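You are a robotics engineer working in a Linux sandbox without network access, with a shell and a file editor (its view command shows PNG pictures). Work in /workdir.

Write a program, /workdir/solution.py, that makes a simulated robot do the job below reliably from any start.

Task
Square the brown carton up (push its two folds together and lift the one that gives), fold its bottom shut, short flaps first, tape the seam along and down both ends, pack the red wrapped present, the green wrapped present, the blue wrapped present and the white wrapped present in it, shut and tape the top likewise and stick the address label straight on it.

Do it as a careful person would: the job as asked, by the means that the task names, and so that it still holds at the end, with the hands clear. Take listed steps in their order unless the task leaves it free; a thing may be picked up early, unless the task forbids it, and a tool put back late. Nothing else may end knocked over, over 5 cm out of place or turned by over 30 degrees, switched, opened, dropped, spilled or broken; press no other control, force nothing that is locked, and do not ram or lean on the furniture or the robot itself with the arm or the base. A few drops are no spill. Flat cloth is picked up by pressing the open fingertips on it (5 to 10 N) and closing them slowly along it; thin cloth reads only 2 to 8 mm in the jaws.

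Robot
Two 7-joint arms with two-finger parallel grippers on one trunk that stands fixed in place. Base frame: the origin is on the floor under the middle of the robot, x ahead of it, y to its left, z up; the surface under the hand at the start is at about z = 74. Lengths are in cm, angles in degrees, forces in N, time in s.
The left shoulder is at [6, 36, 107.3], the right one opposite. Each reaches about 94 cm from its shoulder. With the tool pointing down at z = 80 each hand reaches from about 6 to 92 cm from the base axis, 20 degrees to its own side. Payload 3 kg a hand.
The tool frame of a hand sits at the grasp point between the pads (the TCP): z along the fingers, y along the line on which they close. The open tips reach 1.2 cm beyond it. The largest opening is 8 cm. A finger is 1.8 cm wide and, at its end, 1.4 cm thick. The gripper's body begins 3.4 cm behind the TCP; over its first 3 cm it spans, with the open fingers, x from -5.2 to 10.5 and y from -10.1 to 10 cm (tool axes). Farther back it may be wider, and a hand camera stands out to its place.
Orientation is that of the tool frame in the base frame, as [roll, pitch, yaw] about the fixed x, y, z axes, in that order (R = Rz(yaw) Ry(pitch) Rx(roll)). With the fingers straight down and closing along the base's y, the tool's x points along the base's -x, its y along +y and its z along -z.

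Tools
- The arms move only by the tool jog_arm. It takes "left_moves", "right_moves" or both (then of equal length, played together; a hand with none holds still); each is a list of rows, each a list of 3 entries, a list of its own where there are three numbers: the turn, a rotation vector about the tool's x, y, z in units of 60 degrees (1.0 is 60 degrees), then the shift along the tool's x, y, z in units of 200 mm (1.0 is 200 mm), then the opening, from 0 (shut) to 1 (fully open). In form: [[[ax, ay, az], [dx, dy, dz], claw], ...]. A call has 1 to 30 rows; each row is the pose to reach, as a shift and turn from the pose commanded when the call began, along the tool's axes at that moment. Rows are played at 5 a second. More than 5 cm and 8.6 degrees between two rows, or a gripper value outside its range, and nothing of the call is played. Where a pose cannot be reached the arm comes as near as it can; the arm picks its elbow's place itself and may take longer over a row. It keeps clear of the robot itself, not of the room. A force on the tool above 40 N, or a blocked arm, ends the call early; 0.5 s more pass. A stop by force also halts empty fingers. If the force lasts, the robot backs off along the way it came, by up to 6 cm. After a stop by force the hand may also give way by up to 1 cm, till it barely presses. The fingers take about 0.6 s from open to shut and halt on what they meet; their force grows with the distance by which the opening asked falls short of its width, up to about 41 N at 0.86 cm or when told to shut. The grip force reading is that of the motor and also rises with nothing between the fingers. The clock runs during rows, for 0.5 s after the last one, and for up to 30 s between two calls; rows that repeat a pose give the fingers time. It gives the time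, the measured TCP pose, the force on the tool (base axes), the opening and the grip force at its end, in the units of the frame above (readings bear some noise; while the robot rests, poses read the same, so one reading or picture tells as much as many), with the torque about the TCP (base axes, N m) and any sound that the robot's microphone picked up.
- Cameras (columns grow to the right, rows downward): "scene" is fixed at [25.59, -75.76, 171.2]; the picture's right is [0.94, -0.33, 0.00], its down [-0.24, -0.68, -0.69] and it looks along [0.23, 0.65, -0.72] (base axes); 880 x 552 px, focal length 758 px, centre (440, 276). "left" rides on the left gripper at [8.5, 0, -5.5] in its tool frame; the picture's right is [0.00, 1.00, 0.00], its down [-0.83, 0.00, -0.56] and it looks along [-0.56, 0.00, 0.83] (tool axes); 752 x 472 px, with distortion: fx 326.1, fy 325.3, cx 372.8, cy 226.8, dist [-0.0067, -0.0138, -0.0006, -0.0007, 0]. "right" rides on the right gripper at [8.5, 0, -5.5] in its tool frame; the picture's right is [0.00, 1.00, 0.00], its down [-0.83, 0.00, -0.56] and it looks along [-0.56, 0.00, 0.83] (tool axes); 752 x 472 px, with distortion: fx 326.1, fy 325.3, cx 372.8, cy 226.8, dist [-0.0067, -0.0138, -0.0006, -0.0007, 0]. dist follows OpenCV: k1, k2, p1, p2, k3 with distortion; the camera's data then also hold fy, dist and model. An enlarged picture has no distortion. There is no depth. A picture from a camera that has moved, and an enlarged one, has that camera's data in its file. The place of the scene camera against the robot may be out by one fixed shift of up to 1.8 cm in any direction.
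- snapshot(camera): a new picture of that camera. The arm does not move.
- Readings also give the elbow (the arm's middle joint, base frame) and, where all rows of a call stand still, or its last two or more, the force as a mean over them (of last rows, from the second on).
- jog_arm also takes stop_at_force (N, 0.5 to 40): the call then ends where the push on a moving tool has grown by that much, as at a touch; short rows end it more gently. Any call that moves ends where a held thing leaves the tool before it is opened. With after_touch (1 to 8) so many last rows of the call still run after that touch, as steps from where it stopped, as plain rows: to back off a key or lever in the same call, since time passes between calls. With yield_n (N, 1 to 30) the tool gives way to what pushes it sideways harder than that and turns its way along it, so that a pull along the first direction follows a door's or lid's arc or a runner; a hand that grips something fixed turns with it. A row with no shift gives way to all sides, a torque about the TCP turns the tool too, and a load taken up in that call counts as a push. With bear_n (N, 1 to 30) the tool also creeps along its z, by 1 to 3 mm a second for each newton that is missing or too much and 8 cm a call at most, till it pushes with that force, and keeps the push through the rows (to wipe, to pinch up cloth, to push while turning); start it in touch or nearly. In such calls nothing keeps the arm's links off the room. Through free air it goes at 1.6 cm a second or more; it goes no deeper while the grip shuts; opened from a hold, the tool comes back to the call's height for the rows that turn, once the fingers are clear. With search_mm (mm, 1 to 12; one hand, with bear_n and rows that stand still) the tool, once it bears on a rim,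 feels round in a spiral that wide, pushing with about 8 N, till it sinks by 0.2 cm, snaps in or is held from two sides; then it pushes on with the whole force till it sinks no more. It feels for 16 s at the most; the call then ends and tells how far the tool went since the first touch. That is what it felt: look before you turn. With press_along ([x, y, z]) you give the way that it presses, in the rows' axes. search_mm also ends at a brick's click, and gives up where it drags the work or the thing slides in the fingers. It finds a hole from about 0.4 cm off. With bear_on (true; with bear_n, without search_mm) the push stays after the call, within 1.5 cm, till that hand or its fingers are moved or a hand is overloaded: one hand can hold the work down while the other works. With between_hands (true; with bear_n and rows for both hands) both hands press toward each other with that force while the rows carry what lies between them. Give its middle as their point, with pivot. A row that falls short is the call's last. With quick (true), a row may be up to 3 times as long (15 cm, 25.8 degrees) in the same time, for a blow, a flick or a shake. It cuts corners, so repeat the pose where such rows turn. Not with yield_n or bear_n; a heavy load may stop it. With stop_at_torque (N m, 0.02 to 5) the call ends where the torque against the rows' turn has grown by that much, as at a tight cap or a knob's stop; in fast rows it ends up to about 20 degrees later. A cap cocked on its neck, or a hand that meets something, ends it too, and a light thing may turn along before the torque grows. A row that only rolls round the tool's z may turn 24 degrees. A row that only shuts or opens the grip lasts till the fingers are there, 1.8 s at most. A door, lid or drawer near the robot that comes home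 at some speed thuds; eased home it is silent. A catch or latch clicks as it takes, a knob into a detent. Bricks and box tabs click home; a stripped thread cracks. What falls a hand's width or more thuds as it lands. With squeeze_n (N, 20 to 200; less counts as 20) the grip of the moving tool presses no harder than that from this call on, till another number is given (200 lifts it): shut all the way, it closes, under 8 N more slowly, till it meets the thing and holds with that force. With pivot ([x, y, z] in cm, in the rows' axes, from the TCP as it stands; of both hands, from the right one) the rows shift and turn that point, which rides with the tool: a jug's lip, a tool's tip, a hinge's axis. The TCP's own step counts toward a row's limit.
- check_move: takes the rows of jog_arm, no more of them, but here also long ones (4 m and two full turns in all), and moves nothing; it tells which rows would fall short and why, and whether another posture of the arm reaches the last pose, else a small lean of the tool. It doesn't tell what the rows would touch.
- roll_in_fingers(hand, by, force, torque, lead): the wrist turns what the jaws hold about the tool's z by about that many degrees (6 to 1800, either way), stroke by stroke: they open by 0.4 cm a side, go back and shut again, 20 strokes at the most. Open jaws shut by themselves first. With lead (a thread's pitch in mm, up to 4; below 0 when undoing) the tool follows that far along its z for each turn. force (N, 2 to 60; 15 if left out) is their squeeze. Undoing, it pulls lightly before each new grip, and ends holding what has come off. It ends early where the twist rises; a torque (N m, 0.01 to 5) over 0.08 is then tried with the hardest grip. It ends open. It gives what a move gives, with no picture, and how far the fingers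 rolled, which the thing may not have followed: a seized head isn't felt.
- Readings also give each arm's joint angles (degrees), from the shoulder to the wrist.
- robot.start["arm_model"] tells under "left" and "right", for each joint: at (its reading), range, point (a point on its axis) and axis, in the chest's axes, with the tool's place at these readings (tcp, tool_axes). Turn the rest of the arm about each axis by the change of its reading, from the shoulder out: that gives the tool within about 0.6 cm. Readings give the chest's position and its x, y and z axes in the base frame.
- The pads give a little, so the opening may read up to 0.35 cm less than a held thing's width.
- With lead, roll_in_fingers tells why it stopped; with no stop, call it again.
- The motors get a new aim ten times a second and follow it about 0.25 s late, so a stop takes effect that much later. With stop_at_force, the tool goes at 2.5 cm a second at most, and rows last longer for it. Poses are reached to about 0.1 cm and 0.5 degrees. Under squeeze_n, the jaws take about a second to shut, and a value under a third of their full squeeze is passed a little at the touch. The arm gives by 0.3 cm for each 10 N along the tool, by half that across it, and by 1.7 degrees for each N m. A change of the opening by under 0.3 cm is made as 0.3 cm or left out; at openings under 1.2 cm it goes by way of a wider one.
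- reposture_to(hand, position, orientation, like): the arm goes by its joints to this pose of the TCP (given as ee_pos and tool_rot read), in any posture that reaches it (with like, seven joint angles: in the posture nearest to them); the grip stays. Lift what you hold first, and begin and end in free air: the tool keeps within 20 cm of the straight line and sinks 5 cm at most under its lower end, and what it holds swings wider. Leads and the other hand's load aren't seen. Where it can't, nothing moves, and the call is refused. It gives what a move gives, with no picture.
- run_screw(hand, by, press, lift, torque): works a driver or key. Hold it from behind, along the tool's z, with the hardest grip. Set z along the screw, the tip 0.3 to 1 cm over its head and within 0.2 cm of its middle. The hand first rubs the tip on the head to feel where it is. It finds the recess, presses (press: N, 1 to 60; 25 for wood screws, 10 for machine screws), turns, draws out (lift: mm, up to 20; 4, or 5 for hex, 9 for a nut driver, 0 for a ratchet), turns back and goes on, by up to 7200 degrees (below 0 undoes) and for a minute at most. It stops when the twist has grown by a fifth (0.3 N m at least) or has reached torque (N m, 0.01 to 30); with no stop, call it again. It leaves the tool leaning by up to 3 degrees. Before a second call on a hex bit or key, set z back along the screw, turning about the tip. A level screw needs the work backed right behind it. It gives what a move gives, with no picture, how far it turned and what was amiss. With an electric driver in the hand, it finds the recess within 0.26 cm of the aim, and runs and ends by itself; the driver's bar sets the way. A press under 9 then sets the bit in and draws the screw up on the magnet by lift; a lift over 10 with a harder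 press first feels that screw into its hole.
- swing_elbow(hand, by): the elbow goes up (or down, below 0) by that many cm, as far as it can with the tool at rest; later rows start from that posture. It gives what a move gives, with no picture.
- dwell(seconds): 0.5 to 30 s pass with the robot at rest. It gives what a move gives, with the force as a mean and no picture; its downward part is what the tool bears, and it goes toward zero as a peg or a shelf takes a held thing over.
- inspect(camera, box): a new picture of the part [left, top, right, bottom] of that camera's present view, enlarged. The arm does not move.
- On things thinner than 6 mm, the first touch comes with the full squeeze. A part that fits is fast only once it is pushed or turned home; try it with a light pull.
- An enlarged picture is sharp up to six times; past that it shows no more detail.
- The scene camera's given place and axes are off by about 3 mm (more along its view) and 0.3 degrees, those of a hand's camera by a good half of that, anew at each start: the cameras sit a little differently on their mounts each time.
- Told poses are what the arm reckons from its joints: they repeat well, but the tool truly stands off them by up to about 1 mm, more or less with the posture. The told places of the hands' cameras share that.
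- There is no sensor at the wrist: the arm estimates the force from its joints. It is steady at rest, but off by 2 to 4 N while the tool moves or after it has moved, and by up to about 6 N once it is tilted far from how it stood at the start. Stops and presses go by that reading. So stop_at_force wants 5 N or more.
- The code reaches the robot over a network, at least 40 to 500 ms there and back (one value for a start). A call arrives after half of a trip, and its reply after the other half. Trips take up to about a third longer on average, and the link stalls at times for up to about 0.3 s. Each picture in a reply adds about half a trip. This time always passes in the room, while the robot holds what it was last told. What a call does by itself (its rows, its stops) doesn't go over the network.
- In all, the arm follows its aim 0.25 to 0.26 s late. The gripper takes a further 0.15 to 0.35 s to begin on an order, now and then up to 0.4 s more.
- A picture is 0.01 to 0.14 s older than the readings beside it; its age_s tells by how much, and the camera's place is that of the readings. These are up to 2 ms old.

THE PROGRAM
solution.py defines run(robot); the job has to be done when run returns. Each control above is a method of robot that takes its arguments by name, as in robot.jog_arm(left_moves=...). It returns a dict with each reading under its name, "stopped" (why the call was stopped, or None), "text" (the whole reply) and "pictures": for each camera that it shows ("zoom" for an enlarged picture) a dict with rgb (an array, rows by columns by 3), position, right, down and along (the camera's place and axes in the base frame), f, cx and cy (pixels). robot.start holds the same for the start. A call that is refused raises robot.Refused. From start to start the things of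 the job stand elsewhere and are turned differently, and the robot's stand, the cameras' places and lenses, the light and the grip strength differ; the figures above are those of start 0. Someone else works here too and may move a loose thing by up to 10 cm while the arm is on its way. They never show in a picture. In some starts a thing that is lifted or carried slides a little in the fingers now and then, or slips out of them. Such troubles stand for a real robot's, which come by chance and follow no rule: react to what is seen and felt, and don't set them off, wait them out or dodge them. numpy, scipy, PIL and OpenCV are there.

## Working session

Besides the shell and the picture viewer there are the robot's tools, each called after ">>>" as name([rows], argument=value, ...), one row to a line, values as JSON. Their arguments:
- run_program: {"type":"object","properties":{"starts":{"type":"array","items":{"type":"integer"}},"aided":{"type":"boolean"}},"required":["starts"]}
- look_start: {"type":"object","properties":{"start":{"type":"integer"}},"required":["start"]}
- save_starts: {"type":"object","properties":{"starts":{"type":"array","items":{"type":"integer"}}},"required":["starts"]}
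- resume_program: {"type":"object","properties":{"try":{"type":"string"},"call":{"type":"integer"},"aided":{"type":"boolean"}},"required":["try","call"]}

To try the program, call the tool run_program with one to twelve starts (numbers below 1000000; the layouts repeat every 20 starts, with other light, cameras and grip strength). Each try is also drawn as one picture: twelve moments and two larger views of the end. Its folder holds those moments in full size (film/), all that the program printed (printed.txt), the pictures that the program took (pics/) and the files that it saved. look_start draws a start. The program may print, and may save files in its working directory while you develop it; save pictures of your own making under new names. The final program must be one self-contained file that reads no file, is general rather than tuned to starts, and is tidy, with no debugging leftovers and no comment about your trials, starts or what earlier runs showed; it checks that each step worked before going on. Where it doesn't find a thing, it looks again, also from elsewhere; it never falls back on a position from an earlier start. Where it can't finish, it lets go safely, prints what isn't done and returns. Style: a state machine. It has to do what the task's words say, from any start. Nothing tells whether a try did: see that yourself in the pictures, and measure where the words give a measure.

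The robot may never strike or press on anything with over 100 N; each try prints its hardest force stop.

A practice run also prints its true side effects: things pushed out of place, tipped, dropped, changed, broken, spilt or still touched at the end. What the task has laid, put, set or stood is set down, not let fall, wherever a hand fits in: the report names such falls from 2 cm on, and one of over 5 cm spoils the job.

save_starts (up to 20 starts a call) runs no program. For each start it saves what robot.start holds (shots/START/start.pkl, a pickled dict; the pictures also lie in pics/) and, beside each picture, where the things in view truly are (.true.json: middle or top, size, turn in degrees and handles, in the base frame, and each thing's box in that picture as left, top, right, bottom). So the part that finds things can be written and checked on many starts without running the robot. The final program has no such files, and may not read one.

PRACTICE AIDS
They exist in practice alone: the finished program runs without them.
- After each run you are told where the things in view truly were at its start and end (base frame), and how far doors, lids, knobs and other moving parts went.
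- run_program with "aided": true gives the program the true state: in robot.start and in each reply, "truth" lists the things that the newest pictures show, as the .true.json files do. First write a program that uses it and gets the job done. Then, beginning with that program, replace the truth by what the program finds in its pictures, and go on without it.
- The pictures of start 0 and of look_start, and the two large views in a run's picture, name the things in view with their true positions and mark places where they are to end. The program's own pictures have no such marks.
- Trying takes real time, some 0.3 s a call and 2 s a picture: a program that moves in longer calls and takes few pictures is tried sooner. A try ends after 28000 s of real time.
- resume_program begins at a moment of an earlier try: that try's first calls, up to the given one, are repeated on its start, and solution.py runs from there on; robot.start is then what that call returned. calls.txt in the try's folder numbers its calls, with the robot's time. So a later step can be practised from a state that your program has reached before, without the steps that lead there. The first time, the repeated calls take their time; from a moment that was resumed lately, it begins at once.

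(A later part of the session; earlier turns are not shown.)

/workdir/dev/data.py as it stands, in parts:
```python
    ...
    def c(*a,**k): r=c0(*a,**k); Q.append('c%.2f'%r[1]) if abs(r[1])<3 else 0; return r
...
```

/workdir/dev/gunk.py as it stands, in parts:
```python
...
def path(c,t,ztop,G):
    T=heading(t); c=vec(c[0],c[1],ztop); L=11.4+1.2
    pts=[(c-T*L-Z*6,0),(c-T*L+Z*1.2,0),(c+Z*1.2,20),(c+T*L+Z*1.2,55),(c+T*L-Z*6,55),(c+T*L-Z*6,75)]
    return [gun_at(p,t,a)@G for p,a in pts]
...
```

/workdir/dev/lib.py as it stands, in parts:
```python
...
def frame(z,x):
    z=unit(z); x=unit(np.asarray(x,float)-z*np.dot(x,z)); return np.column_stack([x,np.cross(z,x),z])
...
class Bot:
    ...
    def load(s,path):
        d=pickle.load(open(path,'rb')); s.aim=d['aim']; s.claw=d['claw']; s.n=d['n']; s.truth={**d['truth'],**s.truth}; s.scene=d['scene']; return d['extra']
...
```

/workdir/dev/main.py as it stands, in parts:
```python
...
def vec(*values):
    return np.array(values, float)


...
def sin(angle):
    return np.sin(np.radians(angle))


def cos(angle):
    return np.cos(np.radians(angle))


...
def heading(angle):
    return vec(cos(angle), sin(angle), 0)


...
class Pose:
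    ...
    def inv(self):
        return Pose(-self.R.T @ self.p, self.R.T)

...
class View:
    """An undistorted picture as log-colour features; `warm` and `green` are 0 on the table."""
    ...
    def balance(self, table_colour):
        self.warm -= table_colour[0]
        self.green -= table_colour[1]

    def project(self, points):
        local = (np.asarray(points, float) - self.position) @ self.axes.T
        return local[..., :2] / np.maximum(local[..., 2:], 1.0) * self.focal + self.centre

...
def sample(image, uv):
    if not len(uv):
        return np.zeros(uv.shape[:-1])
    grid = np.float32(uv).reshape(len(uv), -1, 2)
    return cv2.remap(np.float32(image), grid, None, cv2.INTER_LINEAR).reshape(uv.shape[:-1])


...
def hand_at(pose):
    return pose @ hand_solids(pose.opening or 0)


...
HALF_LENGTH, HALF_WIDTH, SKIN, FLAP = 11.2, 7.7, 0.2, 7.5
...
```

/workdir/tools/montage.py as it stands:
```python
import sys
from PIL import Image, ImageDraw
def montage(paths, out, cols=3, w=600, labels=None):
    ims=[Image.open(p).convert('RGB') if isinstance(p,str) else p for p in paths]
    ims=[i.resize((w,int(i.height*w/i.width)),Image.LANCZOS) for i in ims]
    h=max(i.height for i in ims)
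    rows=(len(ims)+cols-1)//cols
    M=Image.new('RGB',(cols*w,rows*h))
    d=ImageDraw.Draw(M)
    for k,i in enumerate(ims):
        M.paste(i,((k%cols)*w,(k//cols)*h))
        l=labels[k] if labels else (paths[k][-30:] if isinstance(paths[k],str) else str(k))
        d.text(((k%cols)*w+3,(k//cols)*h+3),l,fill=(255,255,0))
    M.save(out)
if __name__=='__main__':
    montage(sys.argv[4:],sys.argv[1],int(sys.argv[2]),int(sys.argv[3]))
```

```bash
cd /workdir; for s in 10 3 5; do echo "--- $s"; cat runs/046_start$s/brief.txt | cut -c1-220; done; grep -h "fold_short_flaps" runs/046_start10/log.txt runs/045_start10/log.txt| grep "^#"| cut -c1-200 ;  grep "^#.*fold_long_flaps" runs/046_start3/log.txt | cut -c1-200 | tail -7; grep -h "^#.* square" runs/046_start5/log.txt runs/045_start5/log.txt | cut -c1-190
```

```text
--- 10
>survey #0 t0 
 #3 find_gun  [63.4,-43.1,9.2] 
 #3 find_flat_carton  [61.4,-13.8,-89.9] err[-0.1,-0.3,0.1] z74.2
>slide_carton #3 t2 
#8 ['slide_carton:1025'] r[-6,-3,19]
 #12 find_flat_carton  [55.7,-13.6,-83.9] err[-0.1,-0.3,0.1] z74.2
>square #12 t20 
#19 ['square:1043'] l[-3,16,11]
>stand_up #22 t52 
 #27 find_lying_carton  [54.8,-4.9,-84.3,61.1] [54.9,-5.2,74.2]-84.0 th62
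 #37 carton [54.7,-14.8,90.2] z91 sh19 L[-1,-1] S[2,0] m0.98 | err [0.2,0.0,0.0] 0.2 th72 fB0 bB-1 lB0 rB0 fT0 bT0 lT-0 rT1
>fold_short_flaps #37 t78 
#40 gap 0.0 
#42 gap 0.0 
 #46 carton [54.3,-18.8,98.5] z91 sh3 L[-1,1] S[57,57] m0.81 | err [0.2,-0.2,0.0] 0.5 th87 fB0 bB-1 lB62 rB52 fT0 bT0 lT-0 rT1
TROUBLE #46 fold_short_flaps the short flaps did not fold
END #47 t100 real207 elbow35/54 margin(31, 'rJ4#40') done1
--- 3
>survey #0 t0 
 #3 find_gun  [69.8,-31.9,-5.3] 
 #3 find_flat_carton  [69.0,-1.3,-87.0] err[-0.0,0.2,-0.0] z74.2
 #3 find_present white NONE true[63.5,37.4,76.4]95.0 tilt0
 #6 find_label  [84.2,26.5,12.4] err[0.5,0.1,1.4] z81.5
 #6 find_flat_carton  [69.0,-1.3,-87.1] err[-0.0,0.1,-0.1] z74.2
>slide_carton #6 t8 
 #15 find_flat_carton  [63.7,-0.9,-88.3] err[-0.1,0.1,-0.3] z74.2
>square #15 t27 
>stand_up #25 t60 
 #29 find_lying_carton  [63.8,7.3,-89.7,61.1] [63.6,7.1,74.2]-89.0 th61
 #41 carton [60.4,-0.9,90.2] z91 sh20 L[2,1] S[2,1] m0.96 | err [0.3,-0.1,0.0] 0.2 th72 fB0 bB0 lB0 rB0 fT0 bT0 lT-0 rT0
>fold_short_flaps #41 t89 
#44 gap 0.0 
#46 gap 0.0 
 #50 carton [60.8,-0.8,91.5] z91 sh5 L[0,2] S[57,57] m0.88 | err [0.2,-0.2,0.0] 0.5 th88 fB0 bB-0 lB57 rB56 fT0 bT0 lT-0 rT0
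>fold_long_flaps #50 t109 
 #58 carton [60.6,0.4,0.1] z91 sh5 L[0,1] S[57,57] m0.82 | err [-0.0,0.1,0.0] 0.1 th87 fB0 bB-0 lB57 rB56 fT1 bT1 lT-0 rT0
#63 ['fold_long_flaps:1125'] armgap 1.0 j6-j7
#65 ['fold_long_flaps:1128'] l[-1,23,2] r[-3,-20,8]
#66 gap 1.8 box-box
#66 ['fold_long_flaps:1129'] stopped in row 3 (right hand): the force on the tool passed its limit at 47 N (the readings are from after the stop); the commande
TROUBLE #66 fold_long_flaps stopped in row 3 (right hand): the force on the tool passed its limit at 47 N (the readings are from after the stop)
END #67 t142 real288 elbow37/59 margin(36, 'lJ4#30') done1
--- 5
>survey #0 t0 
 #3 find_gun  [61.0,-42.4,12.8] 
 #3 find_flat_carton  [55.1,-13.9,-70.7] err[0.1,0.1,0.3] z74.2
>slide_carton #3 t2 
#8 ['slide_carton:1025'] r[-6,-3,20]
 #12 find_flat_carton  [50.2,-12.8,-89.2] err[-0.0,0.1,-0.2] z74.2
#17 ['slide_carton:1025'] r[-7,-4,20]
 #21 find_flat_carton  [49.9,-12.9,-93.0] err[0.1,0.1,-0.0] z74.2
>square #21 t36 
#30 ['square:1046'] stopped in row 5 (left hand): the force on the tool passed its limit at 40 N (the readings are from after the stop); the commanded
TROUBLE #30 square stopped in row 5 (left hand): the force on the tool passed its limit at 40 N (the readings are from after the stop)
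END #31 t63 real125 elbow36/54 margin(23, 'rJ4#22') done0
#38 t82  fold_short_flaps:1105 | l[50.9,1.0,104.1] F[-2,-3,2] o0.0 q[-5,-1,38,130,49,41,-2] | r[51.0,-30.4,104.3] F[1,-2,-1] o0.0 q[8,-12,-13,139,38,61,-25]
#39 t83  fold_short_flaps:1106 | l[50.9,0.4,96.1] F[-1,-1,1] o0.0 q[-3,10,39,131,51,30,-9] | r[51.0,-30.0,96.3] F[0,-1,0] o0.0 q[10,-4,-12,142,45,53,-34]
#40 t87  fold_short_flaps:1107 | l[51.0,-6.0,95.1] F[-4,5,0] o0.0 q[2,18,40,125,42,23,2] | r[51.1,-23.6,95.3] F[0,-7,0] o0.0 q[14,-2,-8,143,50,47,-31]
#41 t92  fold_short_flaps:1107 | l[50.9,-8.4,91.8] F[-3,-4,4] o0.0 q[5,25,40,123,40,17,2] | r[51.1,-21.3,92.2] F[2,-1,3] o0.0 q[16,2,-5,142,54,43,-33] stopped in row 16 (right hand): the force on the 
#42 t94  fold_short_flaps:1110 | l[51.0,-4.2,95.2] F[-2,-2,-1] o0.0 q[1,16,40,127,44,25,0] | r[50.9,-25.2,95.0] F[2,2,1] o0.0 q[12,-2,-8,143,50,50,-34]
#43 t95  fold_short_flaps:1111 | l[51.1,-2.9,104.2] F[-3,-2,-1] o0.0 q[-2,4,39,126,43,38,5] | r[51.0,-26.7,103.9] F[1,0,-2] o0.0 q[10,-12,-10,140,40,59,-24]
#38 t81  fold_short_flaps:1105 | l[51.0,1.3,104.2] F[-3,-2,-1] o0.0 q[6,-1,27,130,48,42,-2] | r[51.1,-30.2,104.2] F[1,0,2] o0.0 q[9,-12,-12,139,38,61,-24]
#39 t82  fold_short_flaps:1106 | l[50.9,0.7,96.3] F[0,0,1] o0.0 q[7,8,28,131,53,32,-10] | r[51.0,-29.6,96.2] F[2,0,0] o0.0 q[10,-4,-12,142,45,53,-34]
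#40 t87  fold_short_flaps:1107 | l[51.1,-5.7,95.2] F[-2,2,0] o0.0 q[13,16,29,125,48,26,-2] | r[51.0,-23.2,95.2] F[0,-6,-1] o0.0 q[14,-2,-7,143,50,47,-31]
#41 t90  fold_short_flaps:1107 | l[50.9,-7.8,91.6] F[-2,-8,2] o0.0 q[14,23,30,122,49,21,-4] | r[51.0,-21.1,91.5] F[2,6,3] o0.0 q[16,3,-5,142,57,43,-35]
#42 t93  fold_short_flaps:1110 | l[51.0,-4.2,95.1] F[-2,-1,0] o0.0 q[11,15,29,126,50,26,-5] | r[51.0,-24.6,95.1] F[2,1,-2] o0.0 q[13,-2,-8,143,50,48,-32]
#43 t94  fold_short_flaps:1111 | l[51.0,-2.7,104.2] F[-4,-1,0] o0.0 q[9,3,27,126,46,38,3] | r[51.0,-26.1,104.3] F[1,1,-3] o0.0 q[10,-12,-9,140,40,58,-21]
#60 t128  fold_long_flaps:1122 | l[60.6,5.0,98.6] F[0,1,0] o7.96 q[17,19,13,107,-5,55,-57] | r[60.6,-7.8,101.3] F[1,-1,0] o0.0 q[27,11,-4,115,26,48,-84]
#61 t130  fold_long_flaps:1123 | l[60.6,4.9,91.6] F[0,2,4] o7.99 q[18,25,13,109,-7,47,-56]
#62 t132  fold_long_flaps:1124 | r[60.6,-7.9,100.4] F[-4,0,12] o0.0 q[27,12,-3,116,27,47,-84]
#63 t134  fold_long_flaps:1125 | r[60.7,-4.9,99.6] F[-2,1,11] o0.0 q[26,14,-3,116,49,45,-100] armgap 1.0 j6-j7
#64 t137  fold_long_flaps:1126 | l[60.6,11.6,98.7] F[1,0,0] o0.0 q[-1,12,20,121,43,45,-103]
#65 t139  fold_long_flaps:1128 | l[61.0,8.1,98.4] F[-1,23,2] o0.0 q[1,15,21,119,42,42,-99]
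#66 t141  fold_long_flaps:1129 | l[61.4,8.3,98.0] F[0,9,0] o0.0 q[2,15,21,119,42,41,-99] | r[61.3,-6.2,99.8] F[-1,-6,3] o0.9 q[26,14,-3,116,48,45,-100] stopped in row 3 (right hand): the force on the 
#22 t41  square:1035 | l[51.0,7.4,90.0] F[-1,1,0] o4.0 q[12,13,21,131,-8,37,-55] | r[48.7,-33.3,90.0] F[0,0,1] o4.0 q[19,-2,-16,151,-1,31,-82]
#23 snapshot left follow_flat:1005 square:1036
#24 snapshot right follow_flat:1005 square:1036
#25 t43  square:1039 | l[50.5,7.9,78.0] F[-1,0,2] o4.0 q[16,29,14,130,-18,23,-48] | r[48.7,-32.9,78.0] F[1,0,0] o4.0 q[15,19,-8,149,13,12,-93]
#26 t46  square:1040 | l[50.5,7.9,75.4] F[-1,0,1] o4.0 q[18,33,12,129,-19,20,-46] | r[48.8,-32.8,75.5] F[0,0,2] o4.0 q[13,24,-6,147,15,9,-94]
#27 t48  square:1042 | l[50.6,6.8,75.4] F[0,17,5] o4.0 q[19,33,12,127,-20,22,-45] | r[48.8,-31.8,75.4] F[0,-16,3] o4.0 q[15,24,-6,147,14,9,-92]
#28 t53  square:1043 | l[50.5,2.8,88.3] F[-2,16,9] o4.0 q[16,19,20,126,-11,38,-48]
#29 t59  square:1046 | l[50.2,-2.1,92.5] F[0,2,0] o4.0 q[-14,21,52,131,39,21,-94] | r[49.3,-23.2,88.5] F[-1,-1,1] o4.0 q[-8,5,17,146,61,39,-131]
#30 t61  square:1046 | l[50.2,-2.4,92.9] F[-1,0,1] o4.0 q[-21,25,60,131,47,19,-103] | r[49.4,-20.8,89.2] F[-1,-1,2] o3.98 q[-8,5,18,145,68,42,-135] stopped in row 5 (left hand): the force on
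#22 t40  square:1035 | l[50.7,7.4,90.0] F[-2,1,1] o4.0 q[12,13,20,131,-8,37,-54] | r[48.8,-33.3,90.0] F[0,1,2] o4.0 q[17,-2,-14,151,-1,31,-83]
#23 snapshot left follow_flat:1005 square:1036
#24 snapshot right follow_flat:1005 square:1036
#25 t42  square:1039 | l[50.3,7.8,78.0] F[-1,0,1] o4.0 q[16,29,14,130,-18,23,-47] | r[48.9,-32.9,78.0] F[0,-1,1] o4.0 q[17,19,-10,149,14,13,-94]
#26 t44  square:1040 | l[50.4,7.9,75.4] F[-1,1,2] o4.0 q[18,33,12,129,-20,20,-45] | r[48.9,-32.9,75.5] F[0,-1,1] o4.0 q[14,24,-6,147,16,9,-96]
#27 t46  square:1042 | l[50.4,6.8,75.4] F[0,18,3] o4.03 q[19,33,12,128,-20,21,-45] | r[49.0,-31.8,75.4] F[-1,-17,2] o3.98 q[16,24,-7,147,16,9,-94]
#28 t51  square:1043 | l[50.4,2.8,88.4] F[-1,18,10] o4.0 q[16,18,21,126,-11,38,-48]
#29 t57  square:1046 | l[50.0,-2.2,92.6] F[0,2,1] o4.0 q[-14,21,53,131,40,20,-93] | r[49.3,-23.2,88.5] F[0,0,1] o4.0 q[-6,5,15,146,60,39,-131]
#30 t63  square:1046 | l[50.2,3.3,87.5] F[-1,1,4] o4.0 q[-2,19,36,134,18,20,-76] | r[49.1,-30.2,82.7] F[0,-3,4] o3.98 q[-5,12,11,147,46,25,-125]
#31 t67  square:1047 | l[50.4,11.3,91.4] F[-1,-1,-1] o4.0 q[-13,8,40,140,29,29,-91] | r[48.9,-33.1,92.5] F[0,0,0] o4.0 q[-8,-5,7,149,33,40,-115]
```

```bash
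cd /workdir; ls runs/046_start10/film; python3 tools/montage.py view/m.png 2 640 $(ls runs/046_start10/film/*.png | tail -4); sed -n '38,44p' runs/046_start10/calls.txt | cut -c1-250; grep "^#41" runs/046_start10/log.txt | cut -c170-400
```

```text
00_0s.png
01_8s.png
02_21s.png
03_27s.png
04_37s.png
05_49s.png
06_55s.png
07_71s.png
08_78s.png
09_83s.png
10_98s.png
11_100s.png
38 81.6 s jog_arm
39 83.3 s jog_arm
40 87.4 s jog_arm
41 91.5 s jog_arm
42 94.0 s jog_arm
43 95.2 s jog_arm
44 98.3 s jog_arm
(right hand): the force on the tool changed by as much as was asked; the commanded pose now lies on the row's li
```

View /workdir/view/m.png

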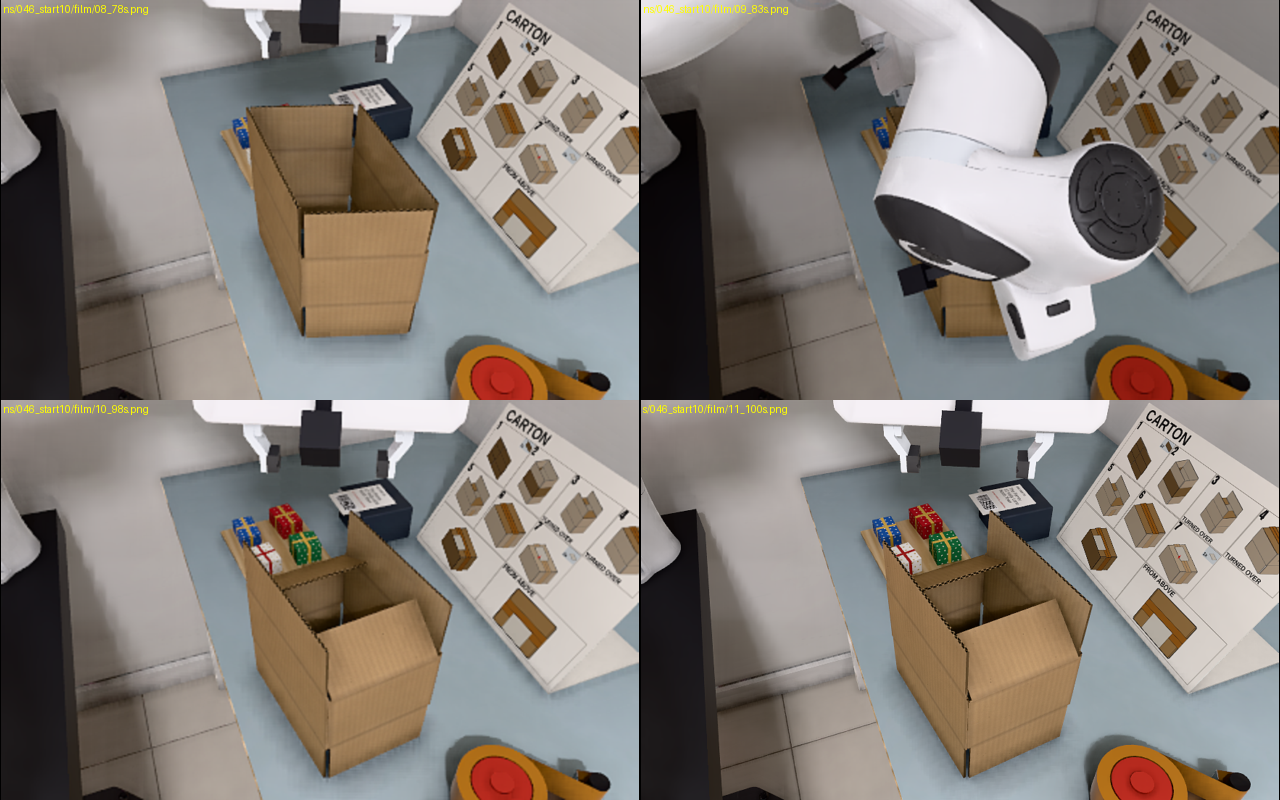

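```bash
cd /workdir; cat dev/data.py | head -60; ls runs/046_start10/pics | tail -4; ls runs/045_start10/pics | tail -4; python3 tools/montage.py view/m.png 2 752 $(ls runs/046_start10/pics/*.png | tail -2) $(ls runs/045_start10/pics/*.png | tail -2)
```

```text
import glob, json, re, numpy as np, cam
def things(path):
    try: T=json.load(open(path.replace('.png','.true.json')))['things']
    except FileNotFoundError: return {}
    return {t['name']+(str(t['size'][0]) if t['name']=='wrapped present' else ''):t for t in T}
def survey():
    out=[]
    for d in sorted(glob.glob('/workdir/runs/04[123]_*')):
        n=int(d.split('start')[1])
        if n==21: continue
        ps=sorted(glob.glob(d+'/pics/*.png')); T={}
        for p in ps+glob.glob(f'/workdir/shots/{n%20}/pics/*.png'): T={**things(p),**T}
        out.append((n,[p for p in ps if not p.split('/')[-1].startswith('000')],T))
    return sorted(out,key=lambda o:o[0]%20)
GUN={20:(58.5,-38.0,10),41:(55.8,-45.9,26),22:(60.8,-35.4,10),23:(69.9,-32.0,-6),25:(60.9,-42.9,13),26:(57.2,-46.2,25),28:(47.6,-45.4,9),30:(63.5,-43.0,10),31:(55.4,-42.8,5),33:(54.6,-33.0,29),34:(59.6,-40.8,-9),35:(50.7,-34.9,6),37:(42.6,-40.3,12),38:(53.5,-38.0,10)}
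import main as M, cv2
def grow(s,m): c=s.mean(0); return s+m*np.sign(s-c)
CAMP=M.Pose([8.5,0,-5.5],np.column_stack([[0,1,0],[-0.8268,0,-0.5625],[-0.5625,0,0.8268]]))
def view(path,opening=8):
    c=cam.load(path); T=M.Pose(c['position'],np.column_stack([c['right'],c['down'],c['along']]))@CAMP.inv()
    v=M.View(c,[T@grow(s,0.25) for s in M.hand_solids(opening)[:3]]); v.tool=T; v.path=path; return v
def draw(v,solids,col=(0,255,0),im=None):
    if im is None:
        c=cam.load(v.path); im=cv2.undistort(c['rgb'],*cam.KD(c))[...,::-1].copy(); im[~v.seen]//=2
    for s in solids: cv2.polylines(im,[cv2.convexHull(np.int32(np.clip(v.project(s),-3000,3000)*8))],True,col,1,cv2.LINE_AA,3)
    return im
def sheet(ims,cols,w,path='/workdir/view/m.png'):
    ims=[cv2.resize(i,(w,w*i.shape[0]//i.shape[1]),interpolation=cv2.INTER_AREA) for i in ims]
    ims+= [ims[0]*0]*(-len(ims)%cols)
    cv2.imwrite(path,np.vstack([np.hstack(ims[i:i+cols]) for i in range(0,len(ims),cols)]))
Q=[]
def spy():
    s0,f0=M.spot,M.fit
    def s(*a,**k): r=s0(*a,**k); Q.append('s%.2f'%r[1]); return r
    def f(*a,**k): r=f0(*a,**k); Q.append('m%.2f'%r[1]); return r
    c0=M.climb
    def c(*a,**k): r=c0(*a,**k); Q.append('c%.2f'%r[1]) if abs(r[1])<3 else 0; return r
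    M.spot,M.fit,M.climb=s,f,c
def q(): r='['+' '.join(Q)+']'; Q.clear(); return r
def views(ps):
    V=[view(p) for p in ps]; tc=[V[0].table_colour(),V[1].table_colour()]
    for i,v in enumerate(V): v.balance(tc[i%2])
    return V
def gray(e): return cv2.cvtColor(np.uint8(np.clip(e*127+127,0,255)),cv2.COLOR_GRAY2BGR)
059_left.json
059_left.png
060_right.json
060_right.png
069_left.json
069_left.png
070_right.json
070_right.png
```

View /workdir/view/m.png

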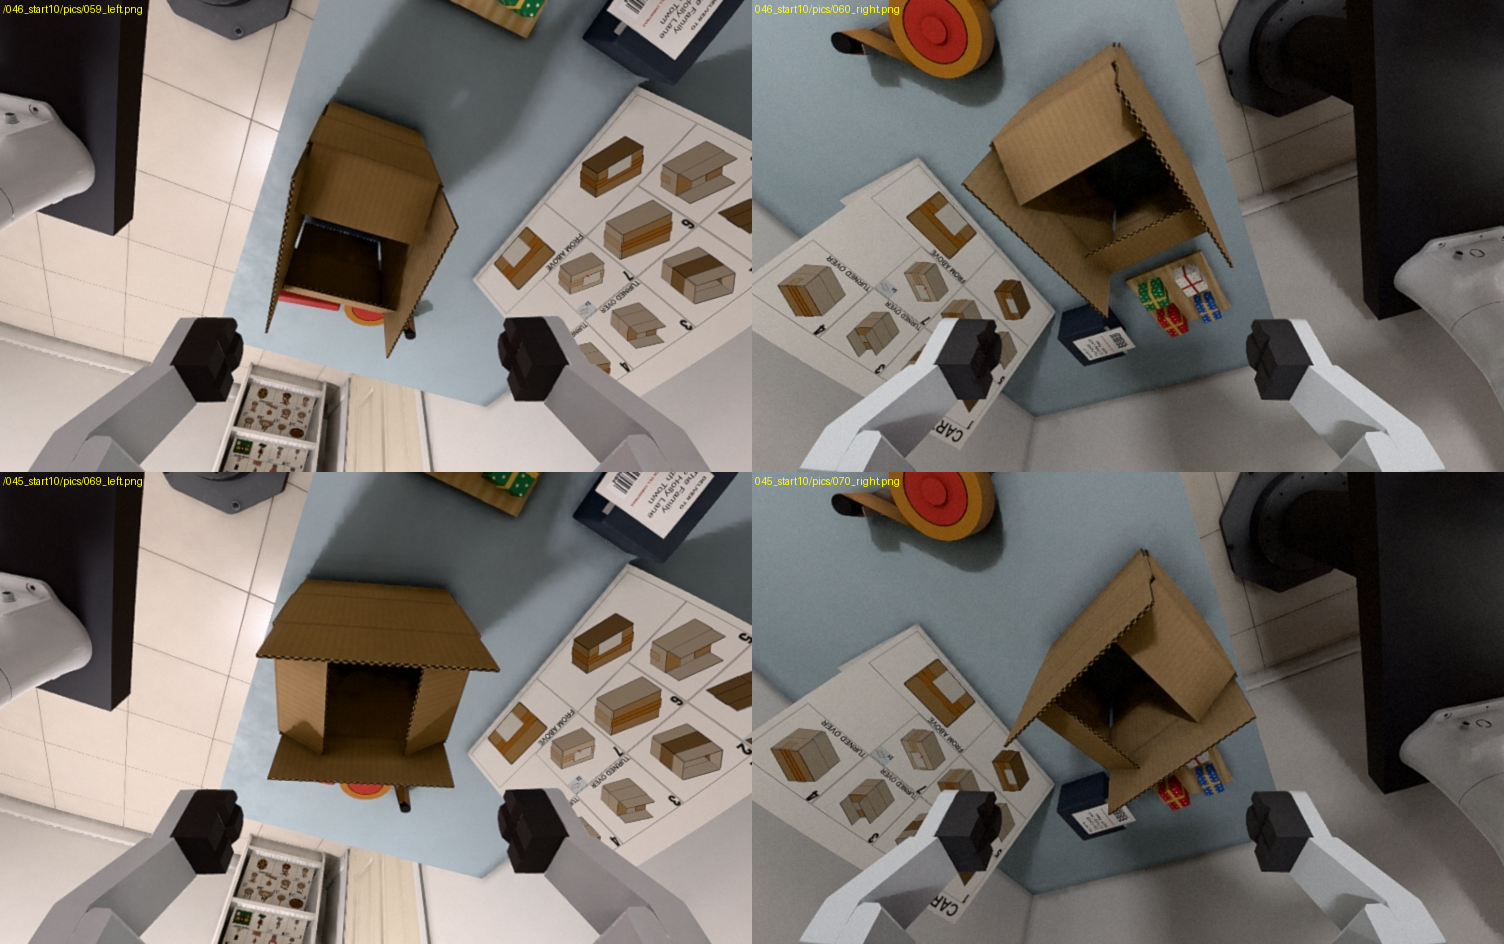

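```bash
cd /workdir; head -8 runs/045_start10/calls.txt; ls runs/045_start10/pics | grep png | head -20 | tr '\n' ' '; cat >> dev/data.py <<'E'
import pickle, os
def look(run,n):
    """The View of snapshot call n of that run, as the program had it."""
    d=pickle.load(open(f'{run}/look_{n}.pkl','rb')); h=d['hand']
    for p in sorted(glob.glob(f'{run}/pics/*_{h}.json')):
        if np.abs(np.array(json.load(open(p))['position'])-d['position']).max()<0.02 and int(os.path.basename(p)[:3])>=min(n,d.get('pic',n))*(not d.get('resumed')): break
    else: return None
    o='left' if h=='right' else 'right'; p=p[:-4]+'png'
    v=M.View(cam.load(p),M.hand_at(d['pose'][h])[:3]+M.hand_at(d['pose'][o])+d['hidden']); v.balance(d['colour']); v.path=p; v.truth=d['truth']; return v
def fits(pattern):
    for f in sorted(glob.glob('/workdir/runs/'+pattern+'/fit_*.pkl'),key=lambda f:(os.path.dirname(f),int(f.split('_')[-1][:-4]))):
        d=pickle.load(open(f,'rb')); d['run']=os.path.dirname(f); d['tag']=f.split('/')[-2].replace('start','')+'#'+f.split('_')[-1][:-4]; yield d
def true_flaps(d):
    """true (long +1,-1, short +1,-1) upper flap angles in the fitted frame, and the true centre there"""
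    T=d['truth']; K=d['got'].frame; end='bottom' if T['brown carton front bottom flap']['centre'][2]>T['brown carton front wall' if 'brown carton front wall' in T else 'brown carton']['centre'][2] else 'top'
    w={n:K.inv()@M.vec(*T['brown carton'+('' if n=='front' else f' {n} wall')]['centre']) for n in('front','back','left','right')}
    a=lambda n:T.get(f'brown carton {n} {end} flap',{}).get('now',np.nan)
    return [a(n) for n in sorted(('front','back'),key=lambda n:-w[n][1])]+[a(n) for n in sorted(('left','right'),key=lambda n:-w[n][0])],(w['front']+w['back'])/2
E
cat > /tmp/e.py <<'E'
import sys; sys.path.insert(0,'/workdir/dev')
from data import *; from main import *
def short_angle(views,c,end):
    across=heading(90-c.shear); out=np.cross(across,Z)*end
    def step(a):
        along=cos(a)*Z-sin(a)*out; normal=cos(a)*out+sin(a)*Z
        line=end*HALF_LENGTH*X+SKIN*normal+np.linspace(-6,6,40)[:,None]*across
        return sum(s*sample(v.light,v.project(c.frame@(line+(FLAP-0.2*s)*along))).mean() for v in views for s in(1,-1))
    a=max(np.arange(30,88,0.5),key=step); return a,step(a)
for d in fits('04[456]*'):
    tf,cen=true_flaps(d)
    if tf[2]<30: continue
    V=[look(d['run'],n) for n in d['looks']]; c=d['got']
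    r=[short_angle(V,c,e) for e in(1,-1)]
    print(d['tag'],'yaw%.0f'%c.frame.yaw,'est',np.round(r,1).tolist(),'true',tf[2:],'tip err',[round(e*(11.2-7.5*sin(a[0]))-(cen[0]+e*(11.2-7.5*sin(t))),2) for e,a,t in zip((1,-1),r,tf[2:])])
E
python3 /tmp/e.py | sed 's/np.float64//g'
```

```text
1 2.0 s jog_arm
2 2.1 s snapshot
3 2.4 s snapshot
4 8.0 s jog_arm
5 8.1 s snapshot
6 8.4 s snapshot
7 10.2 s jog_arm
8 12.0 s jog_arm
000_left.png 000_right.png 000_scene.png 002_left.png 003_right.png 006_left.png 007_right.png 013_left.png 014_right.png 017_left.png 018_right.png 034_left.png 035_right.png 047_left.png 048_right.png 059_left.png 060_right.png 069_left.png 070_right.png 044_0#65 yaw91 est [[67.0, 1.3], [79.5, 2.1]] true [55.5, 57.8] tip err [(-0.53), (1.22)]
044_0#73 yaw21 est [[58.5, 0.8], [61.5, 2.4]] true [55.4, 57.7] tip err [(-0.29), (0.18)]
044_10#46 yaw92 est [[65.5, 0.7], [57.5, 2.1]] true [56.0, 57.1] tip err [(-0.31), (0.32)]
044_10#54 yaw21 est [[58.5, 0.7], [59.5, 2.2]] true [55.9, 57.0] tip err [(-0.26), (0.1)]
044_17#45 yaw91 est [[64.5, 1.5], [58.5, 2.7]] true [57.2, 56.6] tip err [(-0.47), (0.13)]
044_17#53 yaw21 est [[61.5, 0.8], [59.0, 2.8]] true [57.1, 56.5] tip err [(-0.14), (0.33)]
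045_10#46 yaw92 est [[64.5, 0.5], [50.0, 2.0]] true [56.5, 56.7] tip err [(-0.19), (-0.2)]
045_10#54 yaw21 est [[59.0, 0.8], [59.0, 2.3]] true [56.5, 56.6] tip err [(-0.25), (0.09)]
045_17#46 yaw92 est [[73.0, 1.5], [59.5, 2.6]] true [56.7, 56.9] tip err [(-0.97), (0.12)]
045_17#54 yaw21 est [[61.0, 0.7], [59.0, 2.8]] true [56.6, 56.8] tip err [(-0.16), (0.29)]
045_3#50 yaw92 est [[64.0, 0.7], [57.0, 2.4]] true [57.6, 55.6] tip err [(-0.21), (0.3)]
045_3#58 yaw0 est [[60.0, 1.0], [59.5, 1.8]] true [57.6, 55.5] tip err [(-0.21), (0.24)]
045_5#55 yaw91 est [[64.5, 0.4], [60.0, 1.3]] true [56.1, 58.3] tip err [(-0.21), (0.44)]
045_5#63 yaw21 est [[59.0, 0.6], [64.0, 1.7]] true [56.0, 58.2] tip err [(-0.28), (0.29)]
046_10#46 yaw99 est [[58.0, 0.8], [49.5, 2.0]] true [62.0, 52.1] tip err [(0.46), (-0.02)]
046_3#50 yaw91 est [[64.0, 0.7], [57.5, 2.3]] true [56.6, 56.1] tip err [(-0.28), (0.3)]
046_3#58 yaw0 est [[59.0, 1.0], [60.0, 1.7]] true [56.6, 56.0] tip err [(-0.19), (0.25)]
```

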